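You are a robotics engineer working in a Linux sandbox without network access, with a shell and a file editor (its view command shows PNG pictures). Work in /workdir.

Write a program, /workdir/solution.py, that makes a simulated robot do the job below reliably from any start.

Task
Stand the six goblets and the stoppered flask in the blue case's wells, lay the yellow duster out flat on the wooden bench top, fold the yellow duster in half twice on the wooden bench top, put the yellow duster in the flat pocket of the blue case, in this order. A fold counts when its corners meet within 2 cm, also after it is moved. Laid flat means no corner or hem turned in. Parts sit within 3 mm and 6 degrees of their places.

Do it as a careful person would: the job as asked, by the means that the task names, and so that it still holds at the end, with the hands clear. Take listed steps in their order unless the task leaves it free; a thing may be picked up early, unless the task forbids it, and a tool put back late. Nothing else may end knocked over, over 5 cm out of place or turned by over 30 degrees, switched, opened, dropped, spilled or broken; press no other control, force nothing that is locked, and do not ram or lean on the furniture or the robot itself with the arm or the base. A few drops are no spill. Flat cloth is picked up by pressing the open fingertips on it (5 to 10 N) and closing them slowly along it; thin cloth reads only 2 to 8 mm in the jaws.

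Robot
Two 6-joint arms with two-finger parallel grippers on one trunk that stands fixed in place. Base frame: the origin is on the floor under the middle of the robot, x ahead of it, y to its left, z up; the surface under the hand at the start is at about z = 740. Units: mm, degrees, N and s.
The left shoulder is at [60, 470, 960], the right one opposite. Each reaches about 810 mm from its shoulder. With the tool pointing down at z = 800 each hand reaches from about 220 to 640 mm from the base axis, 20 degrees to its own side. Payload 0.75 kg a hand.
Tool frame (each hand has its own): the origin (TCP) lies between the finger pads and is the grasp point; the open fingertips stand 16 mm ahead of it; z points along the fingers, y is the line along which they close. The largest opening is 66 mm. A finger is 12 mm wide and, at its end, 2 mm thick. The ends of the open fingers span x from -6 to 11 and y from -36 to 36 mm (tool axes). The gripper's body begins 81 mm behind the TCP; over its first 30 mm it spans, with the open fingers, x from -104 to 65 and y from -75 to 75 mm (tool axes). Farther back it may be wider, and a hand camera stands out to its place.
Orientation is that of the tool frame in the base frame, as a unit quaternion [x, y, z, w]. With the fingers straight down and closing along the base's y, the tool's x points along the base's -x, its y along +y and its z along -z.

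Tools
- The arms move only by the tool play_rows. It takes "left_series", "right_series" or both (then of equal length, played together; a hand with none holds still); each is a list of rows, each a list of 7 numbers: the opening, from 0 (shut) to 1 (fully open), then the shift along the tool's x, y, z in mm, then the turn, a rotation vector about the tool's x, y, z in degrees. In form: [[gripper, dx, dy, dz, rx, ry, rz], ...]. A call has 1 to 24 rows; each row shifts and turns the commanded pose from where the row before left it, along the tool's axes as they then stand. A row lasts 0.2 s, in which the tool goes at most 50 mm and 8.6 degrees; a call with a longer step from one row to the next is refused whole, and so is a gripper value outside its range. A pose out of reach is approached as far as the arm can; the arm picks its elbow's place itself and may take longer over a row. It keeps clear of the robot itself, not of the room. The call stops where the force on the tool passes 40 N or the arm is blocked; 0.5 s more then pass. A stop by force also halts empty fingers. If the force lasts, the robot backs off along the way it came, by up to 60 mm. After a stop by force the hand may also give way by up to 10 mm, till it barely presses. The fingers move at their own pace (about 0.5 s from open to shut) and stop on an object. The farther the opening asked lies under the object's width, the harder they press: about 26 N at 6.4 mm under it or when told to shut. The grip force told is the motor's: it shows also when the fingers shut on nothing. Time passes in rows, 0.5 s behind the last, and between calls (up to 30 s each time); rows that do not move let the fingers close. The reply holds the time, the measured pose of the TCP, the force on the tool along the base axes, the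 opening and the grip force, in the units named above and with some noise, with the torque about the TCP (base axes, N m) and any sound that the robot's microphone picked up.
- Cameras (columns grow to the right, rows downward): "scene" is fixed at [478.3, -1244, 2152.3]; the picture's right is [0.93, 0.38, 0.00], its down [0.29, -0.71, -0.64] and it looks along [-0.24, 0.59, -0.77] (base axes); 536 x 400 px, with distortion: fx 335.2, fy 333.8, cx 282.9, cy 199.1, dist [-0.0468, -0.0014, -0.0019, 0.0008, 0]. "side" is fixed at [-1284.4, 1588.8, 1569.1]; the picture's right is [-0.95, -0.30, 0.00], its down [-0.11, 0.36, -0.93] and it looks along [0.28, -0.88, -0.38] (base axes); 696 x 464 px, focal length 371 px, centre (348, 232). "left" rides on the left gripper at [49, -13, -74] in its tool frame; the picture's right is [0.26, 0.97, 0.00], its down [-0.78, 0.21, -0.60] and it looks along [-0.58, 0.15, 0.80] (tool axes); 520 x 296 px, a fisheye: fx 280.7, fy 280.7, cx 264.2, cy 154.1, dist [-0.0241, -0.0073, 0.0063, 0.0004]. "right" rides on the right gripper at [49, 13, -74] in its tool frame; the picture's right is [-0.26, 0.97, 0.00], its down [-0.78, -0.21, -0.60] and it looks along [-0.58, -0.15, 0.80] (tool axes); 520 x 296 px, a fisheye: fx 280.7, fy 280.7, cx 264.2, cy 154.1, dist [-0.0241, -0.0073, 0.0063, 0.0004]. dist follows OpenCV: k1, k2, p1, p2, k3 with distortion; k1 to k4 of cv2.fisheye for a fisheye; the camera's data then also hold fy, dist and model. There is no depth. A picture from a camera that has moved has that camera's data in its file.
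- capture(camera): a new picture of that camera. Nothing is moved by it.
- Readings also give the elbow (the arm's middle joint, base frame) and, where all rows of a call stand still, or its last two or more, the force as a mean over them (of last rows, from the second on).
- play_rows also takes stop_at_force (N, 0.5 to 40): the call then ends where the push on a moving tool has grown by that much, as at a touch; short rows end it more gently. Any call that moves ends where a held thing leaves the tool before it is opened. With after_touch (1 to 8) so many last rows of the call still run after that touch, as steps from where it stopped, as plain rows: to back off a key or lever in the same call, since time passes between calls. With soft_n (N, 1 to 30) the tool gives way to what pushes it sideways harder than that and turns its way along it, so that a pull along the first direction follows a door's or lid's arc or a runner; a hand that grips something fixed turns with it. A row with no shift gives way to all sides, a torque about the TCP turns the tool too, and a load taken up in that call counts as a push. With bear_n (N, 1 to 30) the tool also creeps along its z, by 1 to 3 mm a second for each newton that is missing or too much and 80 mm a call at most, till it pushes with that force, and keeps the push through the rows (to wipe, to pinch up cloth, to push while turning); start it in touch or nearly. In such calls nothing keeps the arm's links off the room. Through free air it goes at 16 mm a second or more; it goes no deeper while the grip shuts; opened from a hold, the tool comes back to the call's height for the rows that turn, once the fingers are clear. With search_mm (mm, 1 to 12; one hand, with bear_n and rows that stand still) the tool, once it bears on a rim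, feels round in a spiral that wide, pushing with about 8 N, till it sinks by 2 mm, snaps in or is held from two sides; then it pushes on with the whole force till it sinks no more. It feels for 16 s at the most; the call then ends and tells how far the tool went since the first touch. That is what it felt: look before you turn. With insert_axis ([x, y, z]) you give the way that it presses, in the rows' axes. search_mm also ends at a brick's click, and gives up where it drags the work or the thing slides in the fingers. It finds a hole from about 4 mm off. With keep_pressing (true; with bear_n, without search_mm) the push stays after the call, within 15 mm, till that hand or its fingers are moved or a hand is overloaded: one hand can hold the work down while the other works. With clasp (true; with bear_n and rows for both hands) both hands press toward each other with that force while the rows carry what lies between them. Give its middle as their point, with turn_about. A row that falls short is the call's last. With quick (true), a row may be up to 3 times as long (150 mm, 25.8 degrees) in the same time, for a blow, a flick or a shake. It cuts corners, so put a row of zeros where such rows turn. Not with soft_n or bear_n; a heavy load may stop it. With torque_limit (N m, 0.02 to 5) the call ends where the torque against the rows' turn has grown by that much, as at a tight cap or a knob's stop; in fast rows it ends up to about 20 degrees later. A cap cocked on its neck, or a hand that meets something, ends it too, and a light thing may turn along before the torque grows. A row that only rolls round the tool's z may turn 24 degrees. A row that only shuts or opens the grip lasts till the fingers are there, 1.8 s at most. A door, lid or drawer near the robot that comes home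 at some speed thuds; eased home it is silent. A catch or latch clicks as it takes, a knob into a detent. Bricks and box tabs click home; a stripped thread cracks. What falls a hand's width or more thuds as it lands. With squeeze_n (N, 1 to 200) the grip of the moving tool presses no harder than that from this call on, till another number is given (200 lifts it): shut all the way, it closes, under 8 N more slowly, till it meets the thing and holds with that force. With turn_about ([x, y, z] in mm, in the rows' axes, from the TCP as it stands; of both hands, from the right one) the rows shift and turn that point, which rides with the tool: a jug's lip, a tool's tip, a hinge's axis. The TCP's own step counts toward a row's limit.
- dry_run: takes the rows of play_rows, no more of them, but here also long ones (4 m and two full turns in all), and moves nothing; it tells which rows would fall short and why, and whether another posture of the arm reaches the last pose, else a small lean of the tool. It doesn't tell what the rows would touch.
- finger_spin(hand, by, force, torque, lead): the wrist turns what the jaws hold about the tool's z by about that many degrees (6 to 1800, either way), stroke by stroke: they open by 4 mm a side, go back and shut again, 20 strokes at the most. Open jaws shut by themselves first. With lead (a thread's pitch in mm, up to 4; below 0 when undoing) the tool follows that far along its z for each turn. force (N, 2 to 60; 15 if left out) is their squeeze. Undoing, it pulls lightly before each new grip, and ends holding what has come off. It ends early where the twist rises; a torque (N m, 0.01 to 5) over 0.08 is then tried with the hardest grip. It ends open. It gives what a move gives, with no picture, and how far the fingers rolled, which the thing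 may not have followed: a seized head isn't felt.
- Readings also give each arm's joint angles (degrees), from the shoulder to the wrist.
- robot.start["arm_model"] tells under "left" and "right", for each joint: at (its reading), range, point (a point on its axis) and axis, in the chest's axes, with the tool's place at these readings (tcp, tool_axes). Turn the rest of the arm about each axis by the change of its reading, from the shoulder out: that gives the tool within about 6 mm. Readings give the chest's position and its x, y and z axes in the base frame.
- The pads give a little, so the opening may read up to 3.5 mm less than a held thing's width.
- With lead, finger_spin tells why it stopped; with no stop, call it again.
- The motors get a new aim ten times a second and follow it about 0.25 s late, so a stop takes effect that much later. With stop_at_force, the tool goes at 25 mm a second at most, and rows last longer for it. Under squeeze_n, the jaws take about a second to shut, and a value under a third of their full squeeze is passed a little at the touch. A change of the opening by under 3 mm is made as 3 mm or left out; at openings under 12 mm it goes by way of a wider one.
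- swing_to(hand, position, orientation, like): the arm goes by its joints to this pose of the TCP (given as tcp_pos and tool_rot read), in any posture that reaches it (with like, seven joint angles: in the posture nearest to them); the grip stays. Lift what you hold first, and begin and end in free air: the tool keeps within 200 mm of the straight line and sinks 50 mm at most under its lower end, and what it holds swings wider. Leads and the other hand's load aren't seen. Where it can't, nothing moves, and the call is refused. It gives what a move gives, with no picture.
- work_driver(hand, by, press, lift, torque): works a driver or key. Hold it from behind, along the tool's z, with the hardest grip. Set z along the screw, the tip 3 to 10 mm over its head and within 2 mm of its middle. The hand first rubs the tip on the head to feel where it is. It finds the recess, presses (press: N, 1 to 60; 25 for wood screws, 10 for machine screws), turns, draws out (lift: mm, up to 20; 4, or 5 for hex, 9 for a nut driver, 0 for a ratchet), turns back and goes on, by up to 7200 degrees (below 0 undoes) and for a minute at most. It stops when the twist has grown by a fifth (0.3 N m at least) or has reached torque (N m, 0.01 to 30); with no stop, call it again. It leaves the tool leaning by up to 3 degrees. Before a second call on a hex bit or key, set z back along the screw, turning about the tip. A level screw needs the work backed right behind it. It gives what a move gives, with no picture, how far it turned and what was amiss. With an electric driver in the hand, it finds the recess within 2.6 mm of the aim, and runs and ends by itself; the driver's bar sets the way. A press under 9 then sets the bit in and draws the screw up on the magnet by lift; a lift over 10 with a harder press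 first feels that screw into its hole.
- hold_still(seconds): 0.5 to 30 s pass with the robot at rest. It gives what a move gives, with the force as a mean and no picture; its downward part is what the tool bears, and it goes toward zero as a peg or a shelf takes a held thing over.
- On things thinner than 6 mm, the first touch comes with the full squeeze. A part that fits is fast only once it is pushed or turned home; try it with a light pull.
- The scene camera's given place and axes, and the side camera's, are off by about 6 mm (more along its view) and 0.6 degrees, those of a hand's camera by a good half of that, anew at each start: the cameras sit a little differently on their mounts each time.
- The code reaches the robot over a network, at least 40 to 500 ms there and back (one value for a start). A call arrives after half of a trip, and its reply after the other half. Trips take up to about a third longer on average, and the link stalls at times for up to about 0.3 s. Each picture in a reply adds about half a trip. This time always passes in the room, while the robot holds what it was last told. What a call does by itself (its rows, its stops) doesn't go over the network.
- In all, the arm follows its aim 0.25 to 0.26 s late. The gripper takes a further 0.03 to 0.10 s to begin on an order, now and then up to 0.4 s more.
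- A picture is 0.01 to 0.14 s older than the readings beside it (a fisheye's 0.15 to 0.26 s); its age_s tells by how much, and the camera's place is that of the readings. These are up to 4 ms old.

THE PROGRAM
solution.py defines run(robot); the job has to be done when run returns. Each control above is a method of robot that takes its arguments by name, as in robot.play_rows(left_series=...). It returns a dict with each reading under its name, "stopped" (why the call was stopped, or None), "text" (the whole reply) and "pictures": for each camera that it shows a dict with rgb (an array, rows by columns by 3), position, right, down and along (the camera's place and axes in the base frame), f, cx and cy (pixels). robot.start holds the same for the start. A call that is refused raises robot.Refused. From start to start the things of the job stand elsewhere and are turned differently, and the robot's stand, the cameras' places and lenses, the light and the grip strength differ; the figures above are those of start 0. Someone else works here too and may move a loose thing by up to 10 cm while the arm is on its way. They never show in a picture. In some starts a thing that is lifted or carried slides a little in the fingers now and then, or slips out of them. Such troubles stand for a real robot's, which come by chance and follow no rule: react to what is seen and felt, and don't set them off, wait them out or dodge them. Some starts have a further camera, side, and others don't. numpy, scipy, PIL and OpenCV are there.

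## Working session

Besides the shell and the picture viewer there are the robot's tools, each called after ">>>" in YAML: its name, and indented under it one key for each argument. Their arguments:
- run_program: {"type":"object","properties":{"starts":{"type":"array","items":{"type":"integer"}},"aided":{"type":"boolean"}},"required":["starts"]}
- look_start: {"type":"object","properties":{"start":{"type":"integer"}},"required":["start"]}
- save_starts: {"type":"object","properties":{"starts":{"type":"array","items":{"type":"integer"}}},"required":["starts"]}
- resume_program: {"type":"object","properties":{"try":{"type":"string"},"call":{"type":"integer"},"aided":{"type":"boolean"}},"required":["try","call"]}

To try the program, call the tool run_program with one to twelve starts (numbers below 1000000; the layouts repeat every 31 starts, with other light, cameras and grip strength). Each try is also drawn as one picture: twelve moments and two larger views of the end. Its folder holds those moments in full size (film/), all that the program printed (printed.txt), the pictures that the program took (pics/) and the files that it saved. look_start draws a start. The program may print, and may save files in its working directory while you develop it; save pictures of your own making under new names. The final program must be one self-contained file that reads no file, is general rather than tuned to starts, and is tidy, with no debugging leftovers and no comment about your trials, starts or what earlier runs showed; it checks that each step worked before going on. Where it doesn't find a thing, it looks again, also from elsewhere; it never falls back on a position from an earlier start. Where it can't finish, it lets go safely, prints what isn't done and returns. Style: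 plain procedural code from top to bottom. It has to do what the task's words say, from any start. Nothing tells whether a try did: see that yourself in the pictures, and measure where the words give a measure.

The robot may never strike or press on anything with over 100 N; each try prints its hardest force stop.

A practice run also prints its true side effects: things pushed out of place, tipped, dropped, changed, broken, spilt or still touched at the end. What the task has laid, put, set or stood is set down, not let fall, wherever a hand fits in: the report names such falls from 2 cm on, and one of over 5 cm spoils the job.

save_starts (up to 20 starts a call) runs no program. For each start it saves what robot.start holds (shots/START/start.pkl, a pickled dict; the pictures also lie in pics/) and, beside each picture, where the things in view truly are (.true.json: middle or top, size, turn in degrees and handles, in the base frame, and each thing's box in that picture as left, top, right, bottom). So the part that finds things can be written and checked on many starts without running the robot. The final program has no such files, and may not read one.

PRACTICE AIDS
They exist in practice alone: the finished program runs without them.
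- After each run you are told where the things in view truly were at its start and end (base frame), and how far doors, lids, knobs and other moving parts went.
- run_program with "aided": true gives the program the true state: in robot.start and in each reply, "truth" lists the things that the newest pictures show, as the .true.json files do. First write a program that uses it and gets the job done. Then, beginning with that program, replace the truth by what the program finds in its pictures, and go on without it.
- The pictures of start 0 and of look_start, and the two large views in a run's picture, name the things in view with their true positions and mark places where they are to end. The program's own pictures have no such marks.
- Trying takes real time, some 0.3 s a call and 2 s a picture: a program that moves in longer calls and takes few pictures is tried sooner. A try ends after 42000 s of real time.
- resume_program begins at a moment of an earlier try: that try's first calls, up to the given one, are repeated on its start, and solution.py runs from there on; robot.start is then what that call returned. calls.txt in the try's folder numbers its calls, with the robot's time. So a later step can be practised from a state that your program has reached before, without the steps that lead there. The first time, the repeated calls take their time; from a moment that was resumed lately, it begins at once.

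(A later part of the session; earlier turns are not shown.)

```bash
cd /workdir; cat src/e_cloth.py
```

```text
# ---------------------------------------------------------------- handling the duster

DUSTER = 278.0                   # length of its sides
PINCH_OPENING = 36.0
POCKET_MIDDLE = np.array([-60.5, 0.0, POCKET])       # in the case's frame
POCKET_SIZE = np.array([181.0, 192.0])


def tip_of(hand):
    return carry(tool(hand), FINGERTIP)


def yaw_of(hand):
    return heading(tool(hand)[:2, 1]) - 90


def nearest_yaw(hand, spot, pleat):
    """Of the two yaws that make a pleat along `pleat`, the one that twists the wrist less."""
    ahead = bearing(hand, spot)
    return ahead + wrapped(2 * (pleat - ahead)) / 2


def tool_at(tip, yaw, tilt, roll=0.0):
    R = aimed(yaw, tilt) @ turn(2, roll)
    return pose(np.asarray(tip) - R @ FINGERTIP, R)


def rolled(T, angle):
    return None if T is None else T @ pose((0, 0, 0), turn(2, angle))


def stance(T):
    """A pose as the fingertips' place, its yaw, its tilt and its roll."""
    tilt = np.degrees(np.arccos(np.clip(-T[2, 2], -1, 1)))
    yaw = heading(T[:, 2]) if tilt > 20 else heading(T[:, 1]) - 90
    return np.r_[carry(T, FINGERTIP), wrapped(yaw), tilt, heading(aimed(yaw, tilt).T @ T[:3, 0])]


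def wheel(A, B):
    """Poses from A to B with the fingertips going straight, while yaw, tilt and roll each change evenly."""
    return [tool_at(s[:3], *s[3:]) for s in np.linspace(stance(A), stance(B), 25)[1:]]


def tips_at(hand, spot, height, yaw, tilt=0.0):
    """The pose with the fingertips `height` over a spot of the bench, tilted as far as the reach needs."""
    for t in np.arange(tilt, 91, 2.0):
        T = tool_at((spot[0], spot[1], BENCH + height), yaw, t)
        if reachable(hand, T) and reachable(hand, shifted(T, 8 * toward(bearing(hand, spot)))):
            return T
    return None


def leaning(hand, spot, height, yaw):
    """As tips_at, but leaning away from the shoulder whatever the yaw."""
    ahead = bearing(hand, spot)
    for lean in np.arange(0, 91, 2.0):
        T = tool_at((spot[0], spot[1], BENCH + height), ahead, lean, ahead - yaw)
        if reachable(hand, T) and reachable(hand, shifted(T, 8 * toward(ahead))):
            return T
    return None


def held_at(hand, spot, height, yaw, tilt=34.0):
    """The pose for holding cloth over a spot: at `height`, or as much higher as the case needs.

    The right hand is tilted by at least `tilt`, which keeps its bracket from the left hand."""
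    ahead = bearing(hand, spot)
    if hand == "right":
        slack = np.interp(length(np.asarray(spot) - shoulder(hand)[:2]), (660, 750), (28, 3)) * np.interp(height, (420, 600), (1, 0))
        yaw = np.clip(yaw, ahead - slack, ahead + slack)
    for more in range(0, 150, 5):
        T = tips_at(hand, spot, height + more, yaw, tilt) if hand == "right" else leaning(hand, spot, height + more, yaw)
        if T is not None and clearance(hand, T, 0) > 9:
            return T
    return None


def board_side():
    """How far to the left the board reaches."""
    return float(carry(WORLD["board"], [[-165, 107, 0], [165, 107, 0]])[:, 1].max())


def holds_cloth(hand):
    return ARM[hand]["grip"] == 0 and ARM[hand]["width"] > 0.7


def lead(tracks, speed=20.0, **options):
    """Lead the hands through their lists of poses in one smooth move, and check that they keep their hold."""
    paths, poses = {hand: [] for hand in tracks}, {hand: tool(hand) for hand in tracks}
    holders = [hand for hand in ARM if holds_cloth(hand)]
    for goals in zip(*tracks.values()):
        goals = dict(zip(tracks, goals))
        if any(T is None or true_joints(hand, T, USUAL) is None for hand, T in goals.items()):
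            raise Trouble("the duster is out of reach")
        n = max(len(line(poses[hand], T, speed)) for hand, T in goals.items())
        for hand, T in goals.items():
            q = paths[hand][-1] if paths[hand] else ARM[hand]["q"]
            paths[hand] += (joint_path(hand, line(poses[hand], T, n=n), q)
                            or list(np.linspace(q, true_joints(hand, T, q), n + 1)[1:]))
        poses = goals
    why = follow(paths, **options)
    if holders and (why or not all(map(holds_cloth, holders))):
        raise Trouble(why or "the duster slipped out")


def pocket_places(points):
    """Places as they lie from the pocket's middle, along the case's axes."""
    return (points - carry(WORLD["case"], POCKET_MIDDLE)[:2]) @ WORLD["case"][:2, :2]


def pinch_pose(hand, spot, yaw, tilt=0.0):
    """The pose for a pinch, on the bench or in the pocket, if the arm reaches it and keeps clear there."""
    packed = np.all(np.abs(pocket_places(spot)) < POCKET_SIZE / 2)
    T = tips_at(hand, spot, POCKET + 8 - BENCH if packed else 4, yaw, tilt)
    if T is None or T[2, 2] > -0.7 or clearance(hand, shifted(T, (4 if packed else -4) * UP), PINCH_OPENING) < 7:
        return None
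    return T


def downward(T, force):
    return dict(bear_n=force, insert_axis=(T[:3, :3].T @ -UP).tolist())


def press_on(hand, T):
    """Set the open fingertips on the cloth and keep them pressing there."""
    far = length(tool(hand)[:2, 3] - T[:2, 3]) > 60
    if (far and go(hand, raised(hand, T, np.clip(tool(hand)[2, 3] - T[2, 3], 60, 170)), grip=PINCH_OPENING)
            or go(hand, raised(hand, T, 40), grip=PINCH_OPENING) or move(hand, T, speed=14)):
        raise Trouble("the way to the duster is not free")
    play({hand: still_rows(hand, 6)}, keep_pressing=True, **downward(T, 6))
    dev_print("pinch", hand, carry(T, FINGERTIP).round(), "yaw", round(yaw_of(hand)), "tilt", round(np.degrees(np.arccos(-T[2, 2]))), "down", gap(tool(hand), T).round(1), ARM[hand]["force"])  #DEV


def gather(hand, T):
    """Close the pressing fingertips along the cloth and lift a little. Tells whether they hold it."""
    for _ in range(3):
        widths = np.r_[np.arange(ARM[hand]["width"] - 4, 0, -4), 0, 0, 0]
        if not play({hand: [[w / FULL, 0.05 * (-1) ** k, 0, 0, 0, 0, 0] for k, w in enumerate(widths)]}, **downward(T, 6)):
            break
    ARM[hand]["grip"] = 0.0
    move(hand, raised(hand, T, 14), speed=12)
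    anchor(hand)
    dev_print(" width", ARM[hand]["width"])  #DEV
    return holds_cloth(hand)


def pinch(hand, T):
    press_on(hand, T)
    return gather(hand, T)


def let_go(hands, rise=70.0):
    for hand in hands:
        ARM[hand]["grip"] = 30.0
    play({hand: still_rows(hand, 2) for hand in hands})
    lead({hand: [raised(hand, tool(hand), rise)] for hand in hands}, speed=18)


def drag(spot, shift, swivel=0.0, opening=56.0, across=False, back=0.0):
    """Press the left fingertips on the cloth and draw it along the bench, turning it by `swivel`, and then `back` from the robot."""
    yaw = nearest_yaw("left", spot, (90 if across else heading(shift)) - swivel / 2)
    T, end = pinch_pose("left", spot, yaw), pinch_pose("left", spot + shift, yaw + swivel)
    if T is None or end is None:
        return False
    if go("left", raised("left", T, 45), grip=opening) or move("left", T, speed=14):
        raise Trouble("the way to the duster is not free")
    press = downward(T, 3)
    trace("left", [T] * 5 + line(T, end, n=int(min(max(length(shift) / 10, abs(swivel) / 4) + 1, 17))), rest=1, **press)
    dev_print("drag", np.round(spot), np.round(shift), round(swivel), "miss", gap(tool("left"), end).round(1), ARM["left"]["force"])  #DEV
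    miss = gap(end, tool("left")) * (1, 1, 0, 0, 0, 1)
    if length(miss[:2]) > 5:
        trace("left", line(tool("left"), nudged(tool("left"), 0.7 * miss), n=3), rest=1, **press)
        dev_print(" then", gap(tool("left"), end).round(1), ARM["left"]["force"])  #DEV
    if back:
        trace("left", line(tool("left"), shifted(tool("left"), (back, 0, 0)), n=int(back / 10) + 1), rest=1, **press)
    move("left", raised("left", tool("left"), 45), speed=16)
    anchor("left")
    return True


def slide(shape, shift, swivel):
    """Shift and turn the flat duster, pulling it where it follows by itself."""
    middle, way = shape["middle"], unit(shift)
    aside = np.clip(107 ** 2 * np.radians(swivel) / max(length(shift), 1), -85, 85) * np.array([way[1], -way[0]])
    for ahead, share in product((135, 110, 85, 65, 45, 25, 0), (1, 0.6, 0.2)):
        arm = ahead * way + share * aside
        moved = shift + turn(2, swivel)[:2, :2] @ arm - arm
        if (depth_in(shape, middle + arm) > 36 and min(0, moved[0]) + (middle + arm)[0] > BENCH_EDGE + 25
                and drag(middle + arm, moved, swivel)):
            return


def stretch():
    """Draw the left hand outward till the cloth between the hands is taut; returns the span."""
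    for _ in range(3):
        before = tip_of("left")
        outward = unit((before - tip_of("right")) * [1, 1, 0])
        play({"left": still_rows("left", 16)}, bear_n=2, insert_axis=(tool("left")[:3, :3].T @ outward).tolist())
        dev_print("stretch", (tip_of("left") - before).round(1), "span", round(length(tip_of("left") - tip_of("right"))), [(ARM[h]["width"], ARM[h]["force"]) for h in ARM])  #DEV
        if length(tip_of("left") - before) < 25:
            break
    span = length(tip_of("left") - tip_of("right"))
    lead({"left": [shifted(tool("left"), -12 * outward)]})
    anchor("left")
    return span


def clamp(hand):
    ARM[hand]["grip"] = 0.0
    play({hand: [[width / FULL, 0, 0, 0, 0, 0, 0] for width in (54, 42, 30, 18, 6, 0, 0) if width < ARM[hand]["width"]]})
    return holds_cloth(hand)


def free_middle():
    """The middle of the free part of the bench."""
    return np.array([420.0, board_side() + 225])


def point_down(hand):
    """Bring a hand, however its wrist is turned, to its own side of the free bench with the fingers slanting down."""
    spot = (320, board_side() + 30) if hand == "right" else (350, board_side() + 330)
    goal = held_at(hand, spot, 400, -90 * SIDE[hand])
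    for _ in range(3):
        anchor(hand)
        if not follow({hand: joint_path(hand, wheel(tool(hand), goal)) or joint_line(hand, true_joints(hand, goal, USUAL))}):
            return


def withdraw(hand):
    """Open a hand wherever it is, and take it up and aside."""
    set_grip(hand, 40 if tip_of(hand)[2] < RIM + 30 else FULL)
    if tool(hand)[2, 2] > 0:
        point_down(hand)
    elif tip_of(hand)[2] < 950:
        go(hand, raised(hand, tool(hand), 960 - tip_of(hand)[2]))
    park(hand)


def put_duster_down():
    """Whichever hand holds the duster lowers it onto the bench; both hands go clear."""
    holder = next((hand for hand in ARM if holds_cloth(hand)), "left")
    withdraw(OTHER[holder])
    x, y, z = tip_of(holder)
    if holds_cloth(holder) and (z > BENCH + 45 or y < board_side() or x < BENCH_EDGE + 30):
        if z < BENCH + 330:
            go(holder, raised(holder, tool(holder), BENCH + 330 - z))
        point_down(holder)
        stations = ((360, 250, 360), (420, 240, 200), (520, 220, 40)) if holder == "left" else ((290, 100, 360), (320, 90, 180), (370, 60, 50))
        for x, y, height in stations:
            go(holder, held_at(holder, (x, board_side() + y), height, -75 * SIDE[holder]))
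    withdraw(holder)
```

```bash
cd /workdir; cat src/f_flat.py
```

```text
# ---------------------------------------------------------------- laying the duster out

# Where the hanging duster's lowest corner is to be for each hand to reach it from below.
CORNER_PLACE = {"left": np.array([380.0, -15.0, 1095.0]), "right": np.array([380.0, 80.0, 1110.0])}
FULL_DROP = 275.0                # of the lowest corner under the hand, at least, when that holds the opposite one
INSET = np.array([64.0, 32.0])   # of a pinch along and from a hem: nearer to the corner, its crease would curl that

# How far the hands are ahead of the lower hem, and how high, while hanging cloth comes to lie on the bench.
LAYING = np.array([(0, 258), (37, 226), (86, 188), (158, 122), (218, 58), (242, 30), (290, 22)])


def take_heap(shape, attempt):
    """Pinch the cloth well inside the place that stands out farthest; after a miss, nearer to its middle."""
    for count in range(4):
        way = shape["outline"][np.argmax(np.linalg.norm(shape["outline"] - shape["middle"], axis=1))] - shape["middle"]
        best = shape["middle"] + max(length(way) - 80 - 20 * count, 0) * unit(way)
        spots = map_points(np.argwhere(shape["patch"])[::53])
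        spots = spots[np.argsort([length(spot - best) + 4 * max(26 - depth_in(shape, spot), 0) for spot in spots])]
        poses = (pinch_pose("left", spot, nearest_yaw("left", spot, heading(way) + twist + 45 * attempt + 70 * count))
                 for spot, twist in product(spots[spots[:, 0] > BENCH_EDGE + 22], (0, 45, 90)))
        T = next((T for T in poses if T is not None), None)
        if T is None:
            raise Trouble("the duster lies out of reach")
        if pinch("left", T):
            return
        let_go(["left"])
        shape = find_duster()
    raise Trouble("the pinches missed")


def swing_paths(hand, T, q):
    """Paths that bring this hand from T, under the other one, to its side with the cloth between them; or None."""
    other, apart = OTHER[hand], tip_of(OTHER[hand]) - carry(T, FINGERTIP)
    span, y = length(apart) - 20, board_side() + 30
    lower = wheel(T, held_at(hand, (320, y) if hand == "right" else (350, y + span), 400, -90 * SIDE[hand]))
    yaws = (-50, np.interp(span, (200, 300), (0, -90))) if other == "left" else (60, 90)
    roll, upper = stance(tool(other))[5] if other == "right" else 0, []
    for P, k in zip(lower, np.linspace(0, 1, len(lower) + 1)[1:]):
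        tip = carry(P, FINGERTIP) + span * unit((1 - k) * unit(apart) + k * SIDE[other] * np.array([0.1, 1, 0]))
        held = held_at(other, tip[:2], min(tip[2], tip_of(other)[2]) - BENCH, np.interp(k, (0, 1), yaws))
        upper.append(rolled(held, (1 - k) * roll))
    paths = {hand: joint_path(hand, lower, q), other: None if any(P is None for P in upper) else joint_path(other, upper)}
    return None if None in paths.values() else paths


def facing(hand, hold, normal, asides, tilts):
    """Poses that come at a place of hanging cloth from below with a finger on each face, and how awkward each is."""
    for aside, tilt in product(asides, tilts):
        yaw = bearing(hand, hold) - SIDE[hand] * aside
        x, y, z = aimed(yaw, tilt).T @ normal
        for roll in {wrapped(2 * heading((y, -x))) / 2 + flip for flip in (0, 180, -180)}:
            if abs(roll) < 125:
                yield 40 * abs(z) - tilt / 2 + abs(roll) / 4 + abs(aside - 50) / 5, tool_at(hold, yaw, tilt, roll)


def corner_grips(hand, tip, hems):
    hold = tip + 28 * unit(unit(hems[0] + hems[1]) + 0.7 * UP)
    return [(cost, T, FULL) for cost, T in facing(hand, hold, unit(np.cross(*hems)), (40, 50, 60), range(150, 99, -10))]


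def leeway(T, opening, sheet):
    """By how much fingers that come to T miss the cloth, with the part at their tips between them and the rest outside."""
    x, y, z = np.moveaxis(carry(inverse(T), sheet.reshape(-1, 3)).reshape(sheet.shape) - FINGERTIP, -1, 0)
    own = np.abs(HEM - HEM[(x * x + y * y / 4 + z * z).min(0).argmin()]) < 45
    beside = np.maximum(np.maximum(0.44 * z - 6 - x, x - 6 + 0.25 * z), z)
    room = np.where(own, opening / 2 - np.abs(y), np.abs(y) - opening / 2 - np.clip(2 - 0.38 * z, 2, 27))
    return min(np.maximum(room, beside).min(), 18 - np.hypot(x, z + 10)[:, own].min(), 14)


def hem_grips(hand, tip, outlines, top):
    """Grips on one hem of the hanging duster, a hand's width from its lowest corner."""
    fits, grips = fit_cone(outlines, tip, top), []
    sheets = fits[:, None] + np.arange(0, 61, 12)[:, None, None] * unit(top - fits)[:, None]
    for k in np.flatnonzero((np.abs(HEM) > 65) & (np.abs(HEM) < 115)):
        hem, up = fits[0], unit(top - fits[0, k])
        normal, seen = unit(np.cross(hem[k + 1] - hem[k - 1], up)), min(backing(hem[k], outlines, tip), 3)
        for aside in (-6, 0, 6) if seen > 1 else ():
            poses = facing(hand, hem[k] + 27 * up + aside * normal, normal, (25, 40, 55, 70), range(160, 109, -10))
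            for (cost, T), opening in product(poses, (36, 52)):
                room = np.mean([leeway(T, opening, sheet) for sheet in sheets])
                if room > 2:
                    grips.append((cost / 8 - room - 3 * seen + abs(abs(HEM[k]) - 95) / 8, T, opening))
    return grips


def clamp_plan(hand, grips):
    """For the best of these grips that the arm can make: its opening, the way there, and the swing after it."""
    for _, T, opening in sorted(grips, key=lambda grip: grip[0]):
        before = shifted(T, -100 * T[:3, 2])
        path = joint_path(hand, wheel(tool(hand), before) + line(before, T, 14))
        if path and min(q[4] for q in path) > 15 and clearance(hand, before, FULL) > 20:
            swing = swing_paths(hand, T, path[-1])
            if swing:
                dev_print("clamp", hand, stance(T).round(), "cost", round(_, 1), "of", round(min(g[0] for g in grips), 1), "opening", opening); DEV["grip"] = T, opening  #DEV
                return opening, path, swing
    return None


def take_lowest(hand, by_corner, by_hem=False):
    """With the duster hanging from the other hand, clamp its lowest corner or a hem beside it, and bring the hands level.

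    Tells whether the clamp is on a hem."""
    other, place = OTHER[hand], CORNER_PLACE[hand]
    top = place + (325 if by_corner else 260) * UP
    lead({other: [raised(other, tool(other), max(BENCH + 380 - tip_of(other)[2], 0))]}, speed=28)
    for attempt in range(5):
        top[2], twist = min(top[2], 1440), (0, 30, -30)[attempt % 3]
        poses = (held_at(other, top[:2], top[2] - BENCH - lower, -50 * SIDE[other] + twist) for lower in range(0, 120, 15))
        T = next((T for T in poses if T is not None), None)
        lead({other: [rolled(T, 2 * twist if other == "right" else 0)]}, speed=25, rest=8)
        corner = lowest_corner(hand, tip_of(other), place[2], FULL_DROP if by_corner and attempt < 3 else 60)
        if not corner:
            top[2] += 40 * (-1) ** attempt
            continue
        tip, hems, outlines = corner
        by_hem = by_hem and attempt < 3
        plan = clamp_plan(hand, hem_grips(hand, tip, outlines, tip_of(other)) if by_hem else corner_grips(hand, tip, hems))
        if not plan:
            top += np.clip(place - tip, -60, 60)
            continue
        opening, way, swing = plan
        set_grip(hand, opening)
        if not follow({hand: way}, rest=2) and clamp(hand):
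            dev_print("clamped", ARM[hand]["width"], "span", round(length(tip_of(other) - tip_of(hand))), "corners in tool", sorted(carry(inverse(tool(hand)), dev_now()).round().tolist(), key=length)[:2])  #DEV
            if follow(swing) or not all(map(holds_cloth, ARM)):
                raise Trouble("the hands could not be brought level")
            return by_hem
        set_grip(hand, opening)
        follow({hand: way[::-1]})
    raise Trouble("the hanging duster's lowest corner was missed")


def trailing_corner(shape):
    """The right angle that fits the draped duster's near end: misfit, heading of its hem toward the right hand, and tip."""
    points = shape["outline"][~shape["doubtful"] & (shape["outline"][:, 0] > BENCH_EDGE + 6)]
    points, fits = points[np.linalg.norm(points - points[np.argmin(points @ toward(-15)[:2])], axis=1) < 110], []
    for angle in range(-93, -20, 3):
        local = points @ turn(2, angle)[:2, :2]
        fits.append(((local - local.min(0)).min(1).mean(), angle, turn(2, angle)[:2, :2] @ local.min(0)))
    return min(fits, key=lambda fit: fit[0])


def take_third_corner(span):
    """The duster hangs doubled between opposite corners: draw it onto the bench over the near edge, and move the left
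    hand to the upper of the two corners that trail. Tells whether it holds there."""
    y = board_side() + 45
    stations = [(200, 300, 225, 300), (200, 150, 225, 150), (300, 135, 330, 125), (400, 60, 490, 45)]
    lead({"right": [held_at("right", (x, y), height, 85) for x, height, _, _ in stations],
          "left": [held_at("left", (far, y + np.sqrt((span - 12) ** 2 - (far - x) ** 2)), height, -90) for x, _, far, height in stations]}, speed=22)
    dev_now("draped")  #DEV
    let_go(["left"], rise=110)
    lead({"right": [held_at("right", (428, y - 30), 70, 85)]})         # this takes up the hem's slack and makes room
    for inset in (INSET, INSET + 14):
        shape = shape_from(glance(box_round((BENCH_EDGE + 80, y + 200), 170), twist=45))
        dev_shape(shape, None, "glance")  #DEV
        if shape is None or shape["doubtful"].mean() > 0.9:
            return False
        misfit, angle, tip = trailing_corner(shape)
        dev_print("apex", tip.round(), angle, "slack", round(misfit, 1)); dev_report("")  #DEV
        spot = tip + turn(2, angle)[:2, :2] @ inset
        poses = (pinch_pose("left", spot, angle + off, tilt) for off, tilt in product((0, -7, 7, 14), (0, 8, 14, 20)))
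        T = next((T for T in poses if T is not None and min(hands_apart("left", raised("left", T, up)) for up in range(0, 180, 34)) > 18), None)
        dev_print("third", spot.round(), T is not None and stance(T).round(), round(depth_in(shape, spot)))  #DEV
        if misfit > 5 or T is None or depth_in(shape, spot) < 22 or spot[0] < BENCH_EDGE + 25:
            return False
        if pinch("left", T):
            return True
        let_go(["left"], rise=110)
    return False


def held_line(span, x, height, aside=0.0):
    y = board_side() + np.interp(x, (300, 550), (55, 42)) + aside
    return {"right": held_at("right", (x, y), height, 88, 34 if span < 225 else 10),
            "left": held_at("left", (x, y + span), height, -90)}


def sweep(stations, span, speed=20.0):
    """Lead the held hem through stations (x, height, and perhaps a shift to the left) in one smooth move."""
    lines = [held_line(span, *station) for station in stations]
    lead({hand: [poses[hand] for poses in lines] for hand in ARM}, speed)


def hang():
    """Lift the duster clear of the bench with both hands and draw it taut; returns the span."""
    span = length(tip_of("left") - tip_of("right")) - 15
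    sweep([(340, 200), (340, 330)], span)
    return stretch()


def lay_flat():
    """Hang the duster by the two held corners and draw it down flat toward the robot."""
    span = length(tip_of("left") - tip_of("right"))
    start = next((x for x in range(540, 400, -4) if all(held_line(span, x, h)["right"] is not None for h in (300, 258))), 400)
    sweep([(start, 300)], span)
    play({hand: still_rows(hand, 4) for hand in ARM})
    sweep([(max(start - ahead, 225), height) for ahead, height in LAYING], span)
    let_go(list(ARM))


def spread(shape, attempt):
    """Hand over hand, get hold of two neighbouring corners, and lay the duster out by them.

    Held by a corner and by a hem beside the opposite one, it hangs doubled with a third corner standing out alone."""
    take_heap(shape, attempt)
    take_lowest("right", False)
    for count in range(6):
        let_go(["left"], rise=40)
        park("left")
        dev_mark("corner")  #DEV
        if take_lowest("left", True, by_hem=count != 2):
            if take_third_corner(stretch()) and 0.58 * DUSTER < hang() < 0.9 * DUSTER:
                dev_now("hung")  #DEV
                lay_flat()
                return park("right")
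        else:
            let_go(["right"], rise=40)
            park("right")
            take_lowest("right", True)
    raise Trouble("no two neighbouring corners were found")


def sides_of(frame):
    return np.linalg.norm(np.roll(frame, -1, 0) - frame, axis=1)


def dents_of(shape, frame):
    """How far the outline stays short of each corner of its frame."""
    return np.array([np.linalg.norm(shape["outline"] - corner, axis=1).min() for corner in frame])


def lies_flat(shape, slack=0.0):
    """Whether the outline is a full square, with no corner or hem missing."""
    frame = frame_of(shape)
    hollow = max(cv2.pointPolygonTest(frame.astype(np.float32), tuple(point), True) for point in shape["outline"][::4])
    dev_print("flat?", round(shape["area"]), "sides", sides_of(frame).round(), "dents", dents_of(shape, frame).round(1), "hollow", round(hollow, 1), "doubt", shape["doubtful"].sum())  #DEV
    return (shape["area"] > 0.955 * DUSTER ** 2 - 150 * slack and sides_of(frame).min() > DUSTER - 11 - slack / 2
            and max(dents_of(shape, frame).max(), hollow) < 7.5 + slack)


def full_square(shape):
    """The square of the duster's size that holds its outline and touches most of it: its middle and its axes."""
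    points, fits = shape["outline"][::3], []
    for angle in range(90):
        axes = turn(2, angle)[:2, :2]
        local = points @ axes
        for middle in product(*zip(local.min(0) + DUSTER / 2, local.max(0) - DUSTER / 2)):
            inside = DUSTER / 2 - np.abs(local - middle).max(1)
            fits.append((np.exp(-(inside / 3) ** 2).sum() - np.sum(inside < -8), axes @ middle, axes))
    return max(fits, key=lambda fit: fit[0])[1:]


def tuck_of(shape, count):
    """The middle of the duster's full square, the way from there to the largest part that is tucked under, its depth,
    and how far from the middle it ends."""
    middle, axes = full_square(shape)
    rim = box_round((0, 0), DUSTER) @ axes.T
    lack = np.array([max(-depth_in(shape, middle + point), 0) for point in rim])
    if lack.max() < 7:
        return middle, axes @ toward(90 * count + 45)[:2], 0, 0.68 * DUSTER
    part = (np.linalg.norm(rim - rim[lack.argmax()], axis=1) < 190) & (lack > 0.3 * lack.max())
    folds = shape["outline"][cdist(middle + rim[part], shape["outline"]).argmin(1)] - middle
    way = unit(lack[part] @ (rim[part] - folds))
    dev_print("lack", round(lack.max()), "at", rim[lack.argmax()].round(), "way", round(heading(way)), "ends", round(np.min((2 * folds - rim[part]) @ way)))  #DEV
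    return middle, way, lack.max(), np.min((2 * folds - rim[part]) @ way)


def scrape(shape, way, end):
    """Let what is turned in hang over the bench's near edge, and draw it back so that the edge unfolds it."""
    middle, axes = full_square(shape)
    home = np.array([BENCH_EDGE + 12 + np.max((shape["outline"] - middle) @ way), board_side() + 250])
    for _ in range(4):
        swivel = np.clip(wrapped(180 - heading(way)), -60, 60)
        if abs(swivel) < 20 and middle[0] < home[0] + 45:
            break
        slide(shape, home + (abs(swivel) > 59) * np.array([60, 0]) - middle, swivel)
        shape = survey(box_round(home, 340))
        if shape is None:
            return
        before, (middle, axes) = heading(axes[:, 0]), full_square(shape)
        way = turn(2, swivel + wrapped(4 * (heading(axes[:, 0]) - before - swivel)) / 4)[:2, :2] @ way
    reach, held = DUSTER / 2 * np.abs(way @ axes).sum(), max(end - 82, -100)
    out = reach - held - 28
    back = max(out - np.interp(reach, (0.55 * DUSTER, 0.7 * DUSTER), (30, 100)), 30)     # what then hangs cannot pull the rest down
    spot, edge = middle + held * way, np.array([BENCH_EDGE + 28, np.clip(middle[1], home[1] - 40, home[1] + 120)])
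    dev_print("scrape out", round(out), "back", round(back), "held", round(held))  #DEV
    if drag(spot, edge - spot, wrapped(180 - heading(way)), opening=44, back=back):
        dev_now("over the edge")  #DEV
        drag(edge + (back + held + reach / 2, 0), np.array([out - back + 30, 0]))


def iron(shape):
    """Draw the duster along the bench, away from whatever is tucked under, till it lies flat or gets no better."""
    areas, pulls = [], []
    while shape is not None and shape["area"] > 0.62 * DUSTER ** 2 and not lies_flat(shape, min(0.4 * len(areas), 2)):
        areas.append(shape["area"])
        if len(areas) > 14 or len(areas) > 7 and max(areas[-7:]) < max(areas[:-7]) + 400:
            break
        middle, way, depth, end = tuck_of(shape, len(areas))
        if end > -35 and sum(way @ pulled > 0.75 and areas[-1] < area + 1000 for pulled, area in pulls) > 1:
            scrape(shape, way, end)
            pulls, middle = [], free_middle()
        else:
            stroke = -np.clip(2.2 * depth + 25, 70, 165) * way
            low = (BENCH_EDGE - 10, board_side() + 15) - shape["outline"].min(0)
            high = (680, board_side() + 570) - shape["outline"].max(0)
            shift = np.clip(stroke, low, high)
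            if shift @ unit(stroke) < min(0.7 * length(stroke), 70):       # too near the bench's edge or the board
                shift = np.clip(-1.2 * stroke, low, high)
            pulls.append((way, areas[-1]))
            slide(shape, shift, 0)
            middle = middle + shift
        shape = survey(box_round(middle, 340))
        dev_report("ironed")  #DEV
    return shape


def find_duster():
    """Map the duster wherever it lies on the bench."""
    for offset in ((30, 0), (220, 50), (30, 250), (30, -280)):
        shape = survey(box_round(free_middle() + offset, 380))
        if shape is not None:
            return shape
    raise Trouble("the duster was not found on the bench")
```

```bash
cd /workdir; awk '/SET DONE/{f=1} f' runs/082_start6/log.txt | cut -c1-200 | head -90
```

```text
[214 452s] SET DONE
[219 463s] map view 69 n 5 area 19342.0 open 0.26
[219 463s] flat? 19342 sides [137. 170. 115. 193.] dents [20.2  1.5 17.4 21.1] hollow 16.5 doubt 0
[219 463s] SPREAD
[222 472s] pinch left [544. 273. 744.] yaw 13 tilt 0 down [ 1.5 -0.2  1.7 -0.2 -0.1  0.6] [-0.   0.1  9.3]
[225 482s]  width 1.9
[238 506s] lowest right [ 448.   73. 1173.] views 3 hang 198 angle 87 ('c2', 'err', array([0., 1., 2.]), 'others', array([-26.,  -2.,  83., 103.]))
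[238 506s] clamp right [ 444.   68. 1200.   94.  150.   91.] cost -21.0 of -28.9 opening 66.0
[243 520s] clamped 1.9 span 183 corners in tool [[0.0, -3.0, -18.0], [80.0, -72.0, -7.0]]
[248 533s] MARK corner call 248
[306 634s] lowest left [ 295.   69. 1127.] views 3 hang 268 angle 60 ('c3', 'err', array([-105.,   84.,  -15.]), 'others', array([-73.,  15.,  55., 275.]))
[306 634s] clamp left [ 311.   60. 1149.  -99.  110.   19.] cost -12.1 of -33.8 opening 66.0
[313 659s] MISHAP the hanging duster's lowest corner was missed
[314 659s] mishap open 0.12 top 1403.0 corners [[341.0, -41.0, 1054.0], [432.0, 4.0, 1182.0], [361.0, -35.0, 1402.0], [400.0, -15.0, 1142.0]] sides [163, 234, 264, 109, 349, 55] {}
[325 688s] map view 100 n 5 area 29377.0 open 0.37
[325 688s] flat? 29377 sides [280. 183. 195. 129.] dents [50.9 21.2  7.2  5.3] hollow 35.9 doubt 0
[325 688s] SPREAD
[329 699s] pinch left [363.  83. 744.] yaw 7 tilt 0 down [ 0.3  0.5 -0.4 -0.1  0.1  0.3] [-4.3  5.2 10.3]
[332 705s]  width 1.9
[345 728s] lowest right [ 372.  115. 1090.] views 4 hang 287 angle 103 ('c0', 'err', array([1., 1., 1.]), 'others', array([ -1.,  89., 118., 272.]))
[345 728s] clamp right [ 369.  119. 1118.  102.  140.  124.] cost -27.1 of -54.7 opening 66.0
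[350 742s] clamped 1.5 span 269 corners in tool [[-3.0, -2.0, -11.0], [69.0, 60.0, 25.0]]
[355 755s] MARK corner call 355
[368 776s] lowest left [ 303.   39. 1071.] views 3 hang 348 angle 74 ('c2', 'err', array([-2.,  4.,  2.]), 'others', array([ -2.,  94., 121., 359.]))
[368 776s] cone [51. 52. 52. 52. 52. 53.]
[368 776s] clamp left [ 383.   21. 1155. -109.  150.  -91.] cost -24.8 of -27.2 opening 52
[373 792s] clamped 1.5 span 258 corners in tool [[-24.0, -10.0, 40.0], [-34.0, 56.0, 50.0]]
[376 803s] stretch [ 3.8 11.6 -3.6] span 256 [(1.5, array([ 5.3, -4.6,  3.4])), (1.5, array([-0.3,  0.4,  1.6]))]
[381 813s] draped open 0.51 top 818.0 corners [[396.0, 75.0, 818.0], [256.0, 230.0, 741.0], [457.0, 308.0, 741.0], [417.0, 301.0, 741.0]] sides [222, 215, 41, 240, 253, 175] {}
[386 823s] glance view 111 n 1 area 30898.0 open 0.58
[386 823s] apex [247. 195.] -42 slack 2.3
[386 823s]  open 0.58 top 836.0 corners [[427.0, 44.0, 836.0], [254.0, 197.0, 741.0], [462.0, 311.0, 741.0], [413.0, 262.0, 741.0]] sides [249, 237, 69, 238, 285, 171] {}
[386 823s] third [316. 176.] [316. 176. 744. -42.   8.   0.] -7
[390 830s] MARK corner call 390
[403 853s] lowest left [ 375.   -4. 1066.] views 3 hang 352 angle 58 ('c2', 'err', array([-0., -0.,  4.]), 'others', array([ -4., 100., 122., 364.]))
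[403 853s] cone [51. 52. 52. 53. 53. 53.]
[403 853s] clamp left [ 378.   49. 1147. -108.  140.  -19.] cost -28.8 of -30.0 opening 52
[408 868s] clamped 1.5 span 274 corners in tool [[31.0, 62.0, 71.0], [24.0, 43.0, 88.0]]
[410 878s] stretch [ 4.3 19.7 -3.6] span 278 [(1.5, array([ 5.8, -3.5,  3.6])), (1.5, array([ -8.9, -11.8,  -8.4]))]
[415 888s] draped open 0.55 top 823.0 corners [[397.0, 75.0, 823.0], [272.0, 254.0, 741.0], [497.0, 406.0, 741.0], [396.0, 284.0, 741.0]] sides [233, 272, 158, 225, 355, 128] {}
[420 898s] glance view 117 n 1 area 34110.0 open 0.63
[420 898s] apex [263. 218.] -51 slack 1.3
[420 898s]  open 0.63 top 836.0 corners [[427.0, 46.0, 836.0], [270.0, 218.0, 741.0], [480.0, 388.0, 741.0], [395.0, 252.0, 741.0]] sides [251, 270, 160, 229, 359, 129] {}
[420 898s] third [328. 189.] [328. 189. 744. -51.   8.   0.] 5
[424 905s] MARK corner call 424
[448 947s] lowest left [ 362.  -49. 1086.] views 4 hang 354 angle 84 ('c2', 'err', array([-5.,  3.,  4.]), 'others', array([ -4., 103., 128., 358.]))
[448 947s] clamp left [ 361.  -45. 1114. -120.  150.  -32.] cost -43.3 of -43.3 opening 66.0
[453 961s] clamped 1.5 span 320 corners in tool [[23.0, 3.0, -21.0], [-66.0, -73.0, 37.0]]
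[472 998s] lowest right [ 392.   94. 1110.] views 5 hang 324 angle 91 ('c0', 'err', array([4., 3., 3.]), 'others', array([ -3., 101., 123., 310.]))
[472 998s] clamp right [ 395.   91. 1138.   99.  140.  -30.] cost -35.9 of -42.5 opening 66.0
[477 1013s] clamped 1.9 span 299 corners in tool [[19.0, 2.0, -9.0], [-83.0, -43.0, 31.0]]
[482 1027s] MARK corner call 482
[495 1047s] lowest left [ 443.   -3. 1085.] views 4 hang 334 angle 59 ('c2', 'err', array([ 4., -4.,  1.]), 'others', array([ -1., 103., 117., 325.]))
[495 1047s] cone [44. 48. 48. 48. 48. 49.]
[495 1047s] clamp left [ 393.   33. 1177.  -93.  150. -109.] cost -18.5 of -21.3 opening 52
[500 1062s] clamped 1.5 span 242 corners in tool [[29.0, 11.0, 24.0], [8.0, 64.0, 75.0]]
[503 1074s] stretch [ 5.6 30.7 -3.8] span 257 [(1.5, array([ 6.3, -3.8,  5.2])), (1.5, array([-10.2, -13.5,  -9.4]))]
[504 1078s] stretch [ 1.4 15.2 -0.3] span 272 [(1.5, array([ 9.7, -5.6,  6.8])), (1.5, array([ -7.8, -10.2,  -6.9]))]
[509 1088s] draped open 0.47 top 826.0 corners [[397.0, 58.0, 817.0], [391.0, 305.0, 747.0], [490.0, 297.0, 741.0], [265.0, 260.0, 741.0]] sides [257, 100, 228, 253, 267, 134] {}
[514 1099s] glance view 138 n 1 area 30741.0 open 0.58
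[514 1099s] apex [261. 209.] -48 slack 0.9
[514 1099s]  open 0.58 top 838.0 corners [[426.0, 27.0, 829.0], [395.0, 265.0, 746.0], [489.0, 300.0, 741.0], [269.0, 210.0, 741.0]] sides [254, 100, 237, 256, 293, 137] {}
[514 1099s] third [328. 183.] [328. 183. 744. -48.   8.   0.] 1
[518 1106s] MARK corner call 518
[531 1129s] lowest left [ 413.  -26. 1088.] views 4 hang 332 angle 102 ('c2', 'err', array([-2., -0.,  4.]), 'others', array([ -4., 107., 128., 325.]))
[531 1129s] cone [29. 29. 30. 30. 30. 30.]
[531 1129s] clamp left [ 448.  -36. 1162. -108.  150.  -70.] cost -17.2 of -25.0 opening 52
[536 1145s] clamped 1.5 span 254 corners in tool [[49.0, 25.0, -64.0], [85.0, -90.0, 8.0]]
[538 1155s] stretch [ 3.1 28.4  1. ] span 277 [(1.5, array([ 8.6, -4.6,  5.3])), (1.5, array([-0.3, -0.9,  1.6]))]
[539 1159s] stretch [ 0.4 10.1 -0.5] span 286 [(1.5, array([ 9.1, -5.1,  6.5])), (1.5, array([-0.6, -0.7,  1.1]))]
[544 1169s] draped open 0.46 top 826.0 corners [[399.0, 57.0, 817.0], [350.0, 286.0, 745.0], [508.0, 365.0, 758.0], [276.0, 256.0, 741.0]] sides [245, 177, 257, 246, 332, 80] {}
[549 1179s] glance view 144 n 1 area 31271.0 open 0.57
[549 1179s] apex [269. 212.] -48 slack 0.8
[549 1179s]  open 0.57 top 839.0 corners [[425.0, 27.0, 831.0], [352.0, 246.0, 744.0], [484.0, 390.0, 741.0], [276.0, 214.0, 741.0]] sides [247, 195, 272, 255, 378, 82] {}
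[549 1179s] third [336. 186.] [336. 186. 744. -48.   8.   0.] 3
[553 1186s] MARK corner call 553
[566 1209s] lowest left [ 407.   32. 1090.] views 3 hang 330 angle 93 ('c2', 'err', array([-9.,  2.,  5.]), 'others', array([ -5., 106., 111., 324.]))
[566 1209s] cone [52. 52. 53. 54. 54. 55.]
[566 1209s] clamp left [ 423.   55. 1166. -104.  150.   27.] cost -27.0 of -27.5 opening 52
[571 1229s] clamped 1.9 span 260 corners in tool [[58.0, -33.0, -49.0], [32.0, -68.0, 80.0]]
[573 1240s] stretch [ 4.6 29.3 -3.5] span 276 [(2.2, array([ 6.2, -3.3,  4.1])), (1.5, array([2.8, 3.6, 5.1]))]
[574 1244s] stretch [ 1.6 18.1 -0.3] span 294 [(2.2, array([ 9.3, -4.4,  6.2])), (1.5, array([1.7, 2.2, 3.3]))]
[579 1254s] draped open 0.44 top 828.0 corners [[398.0, 58.0, 820.0], [372.0, 286.0, 744.0], [507.0, 370.0, 741.0], [288.0, 253.0, 741.0]] sides [242, 159, 249, 237, 339, 91] {}
[584 1264s] glance view 150 n 1 area 30715.0 open 0.57
[584 1264s] apex [275. 218.] -51 slack 0.9
[584 1264s]  open 0.57 top 839.0 corners [[426.0, 27.0, 831.0], [366.0, 250.0, 744.0], [501.0, 385.0, 741.0], [282.0, 220.0, 741.0]] sides [247, 191, 274, 256, 376, 89] {}
[584 1264s] third [340. 189.] [340. 189. 744. -51.   8.   0.] 7
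[584 1264s] MISHAP no two neighbouring corners were found
[585 1264s] mishap open 0.57 top 839.0 corners [[426.0, 27.0, 831.0], [366.0, 250.0, 744.0], [501.0, 385.0, 741.0], [282.0, 220.0, 741.0]] sides [247, 191, 274, 256, 376, 89] {}
[597 1294s] map view 151 n 1 area 16977.0 open 0.22
```

```bash
cd /workdir; cat maps.py | head -30; cat src/d_cloth_see.py | sed -n 1,150p
```

```text
import pickle,numpy as np,cv2,sys
from mont import montage
# maps.py RUN[,RUN] cols scale [ids] : only the maps -> v/a.png
ims=[];lab=[]
for r in sys.argv[1].split(','):
    L=pickle.load(open('/workdir/runs/%s/log.pkl'%r,'rb')); S=L.get('shown') or {}
    ids=sorted(S) if len(sys.argv)<5 else [sorted(S)[int(i)] for i in sys.argv[4].split(',')]
    for i in ids: ims.append(S[i][:,:,::-1].copy()); lab.append('%s %d'%(r[9:],i))
montage(ims,int(sys.argv[2]),'/workdir/v/a.png',float(sys.argv[3]),lab)


# ---------------------------------------------------------------- seeing the duster

MAP_ORIGIN = np.array([130.0, -260.0])
MAP_SHAPE = (690, 1060)
HEM = np.arange(-140, 141, 10.0)         # places along the two hems that meet in the hanging duster's lowest corner
LEVELS = np.arange(10, 91, 10.0)         # heights over that corner


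def yellowness(view):
    """Over 1 where a pixel shows the duster, about 0 on the bench."""
    r, g, b = np.moveaxis(cv2.GaussianBlur(view["image"], (0, 0), 0.7) + 6, -1, 0)
    hue = np.log(g / b) - 0.9 * np.log(r / g)
    wood = (np.abs(hue - 0.08) < 0.17) & (r > 1.1 * g) & (g > 1.1 * b) & (g > 60) & (r < 255)
    base, redness = (np.median(hue[wood]), np.median((r / g)[wood])) if wood.sum() > 500 else (0.06, 1.22)
    unclipped = np.where(r > 255, np.maximum(r, np.minimum(g, 240) * redness), r)
    score = (np.log(g / b) - 0.9 * np.log(unclipped / g) - base) / 0.2
    score = np.maximum(score, np.where(b < 0.96 * g, (g - 238) / 15, 0))
    return np.where((r > 0.95 * g) & (g > 35), np.minimum(score, 2), 0).astype(np.float32)


def yellowness_on_bench(view):
    """As yellowness, but also where glare makes the duster pale."""
    r, g, b = np.moveaxis(cv2.GaussianBlur(view["image"], (0, 0), 0.7), -1, 0)
    pale = np.clip(1 + (1.035 - r / (g + 1)) / 0.05, 0, 2) * (g > 200) * (r > 0.95 * g) * (b < 0.9 * g)
    return np.maximum(yellowness(view), pale).astype(np.float32)


def map_points(cells):
    return np.asarray(cells, float) + MAP_ORIGIN


def bench_map(view, z=BENCH + 1, slant=1.5):
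    """The picture's yellowness on a 1 mm map of the level z; nan where it does not show."""
    x, y = MAP_ORIGIN
    grid = level_grid(x, x + MAP_SHAPE[0], y, y + MAP_SHAPE[1], z, 1.0)
    pixels = project(view, grid)
    score = np.where(ARM[view["hand"]]["fingers"], np.nan, yellowness_on_bench(view))
    flat = sample(score, pixels, np.nan)
    eye = view["T"][:3, 3]
    flat[np.hypot(grid[..., 0] - eye[0], grid[..., 1] - eye[1]) > slant * (eye[2] - z)] = np.nan
    return flat


def largest_patch(mask):
    """The largest joined part of a mask, with its holes filled."""
    contours, _ = cv2.findContours(mask.astype(np.uint8), cv2.RETR_EXTERNAL, cv2.CHAIN_APPROX_NONE)
    patch = np.zeros(mask.shape, np.uint8)
    if contours:
        cv2.drawContours(patch, [max(contours, key=cv2.contourArea)], -1, 1, -1)
    return patch > 0


def outline_of(patch):
    """Points 1 mm apart round a patch of the map, anticlockwise."""
    contour = max(cv2.findContours(patch.astype(np.uint8), cv2.RETR_EXTERNAL, cv2.CHAIN_APPROX_NONE)[0], key=len)
    points = gaussian_filter1d(map_points(contour[:, 0, ::-1]), 1.0, axis=0, mode="wrap")
    if np.sum(points[:, 0] * np.roll(points[:, 1], -1) - points[:, 1] * np.roll(points[:, 0], -1)) < 0:
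        points = points[::-1]
    points = np.vstack([points, points[:1]])
    run = np.r_[0, np.cumsum(np.linalg.norm(np.diff(points, axis=0), axis=1))]
    return np.stack([np.interp(np.arange(0, run[-1], 1.0), run, column) for column in points.T], 1)


def cross2(a, b):
    return a[..., 0] * b[..., 1] - a[..., 1] * b[..., 0]


def fit_line(points):
    """A point on the line through points, and its direction."""
    return points.mean(0), np.linalg.svd(points - points.mean(0), full_matrices=False)[2][0]


def shape_from(flat):
    """The duster as a map shows it, or None."""
    patch = largest_patch(cv2.morphologyEx((np.nan_to_num(flat) > 1).astype(np.uint8), cv2.MORPH_OPEN, disk(1)))
    if patch.sum() < 1500:
        return None
    outline = outline_of(patch)
    cells = np.rint(outline - MAP_ORIGIN).astype(int)
    doubtful = grown(np.isnan(flat) & ~patch, 3)[cells[:, 0], cells[:, 1]]
    return dict(patch=patch, outline=outline, doubtful=doubtful, area=float(patch.sum()),
                middle=map_points(np.argwhere(patch).mean(0)))


def depth_in(shape, spot):
    """How far inside the duster's outline a spot lies."""
    return cv2.pointPolygonTest(shape["outline"].astype(np.float32), (float(spot[0]), float(spot[1])), True)


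def frame_of(shape):
    """The four-sided figure that fits the duster's outline: its corners, anticlockwise from the near right."""
    points = shape["outline"][~shape["doubtful"] & (shape["outline"][:, 0] > BENCH_EDGE + 6)]
    corners = cv2.boxPoints(cv2.minAreaRect(shape["outline"].astype(np.float32))).astype(float)
    corners = corners[np.argsort([(heading(c - corners.mean(0)) + 180) % 360 for c in corners])]
    for reach in (22, 10, 5):
        lines = []
        for a, b in zip(corners, np.roll(corners, -1, 0)):
            along = (points - a) @ (b - a) / length(b - a) ** 2
            near = points[(along > 0.1) & (along < 0.9) & (np.abs(cross2(unit(b - a), points - a)) < reach)]
            lines.append(fit_line(near) if len(near) > 0.3 * length(b - a) else (a, unit(b - a)))
        corners = np.array([p + u * cross2(q - p, v) / cross2(u, v) for (p, u), (q, v) in zip(lines[-1:] + lines, lines)])
    return corners


def box_round(spot, size):
    """Points along the sides of a square."""
    steps = np.linspace(-size / 2, size / 2, 7)
    return np.array([(x, y) for x in steps for y in steps if size / 2 in (abs(x), abs(y))]) + np.asarray(spot)[:2]


def overhead(points, twist):
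    """The pose from which the left camera shows most of these places of the bench, as much from above as it can."""
    arm, points = ARM["left"], np.c_[points, np.full(len(points), BENCH)]
    free = cv2.distanceTransform(np.pad(~arm["fingers"], 1).astype(np.uint8), cv2.DIST_L2, 3)[1:-1, 1:-1]
    middle, plans = (points.min(0) + points.max(0)) / 2, []
    for distance, slant, lean, swing in product(range(280, 581, 60), (24, 34, 44), (0, 10, 20, 30), range(-twist, twist + 1, 45)):
        R = aimed(bearing("left", middle), lean) @ turn(2, swing) @ turn(1, slant)
        sight = R @ turn(2, -15) @ turn(1, -slant) @ UP
        T = pose(middle - distance * sight - R @ arm["mount"][:3, 3], R)
        shown = np.minimum(sample(free, project(arm["lens"], points, T @ arm["mount"])), 8).mean() / 8
        plans.append((distance / 60 + lean / 6 + abs(swing) / 90 - 100 * shown, T))
    for _, T in sorted(plans, key=lambda plan: plan[0]):
        if (reachable("left", T) and length((T[:3, 3] - shoulder("left"))[:2]) > 215
                and clearance("left", T, FULL) > 30 and hands_apart("left", T) > 60):
            return T
    raise Trouble("the left camera cannot be brought over the duster")


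def glance(points, twist=135):
    """A map from one picture of these places."""
    go("left", overhead(points, twist), grip=FULL, rest=2)
    return bench_map(snap("left"))


def survey(points):
    """Map the duster, which is expected within these places; from one picture if that can show all of its outline."""
    maps = []
    for count in range(4):
        maps.append(glance(points))
        maps.sort(key=lambda flat: -np.sum(flat > 1))
        flat, shape = maps[0], shape_from(maps[0])
        for other in maps[1:] if shape is not None and shape["doubtful"].sum() > 5 else ():
            flat = np.where(np.isnan(flat), other, flat)
            shape = shape_from(flat)
        if shape is None or shape["doubtful"].sum() < 6:
            break
        hidden = shape["outline"][shape["doubtful"]]
        if count == 0:
```

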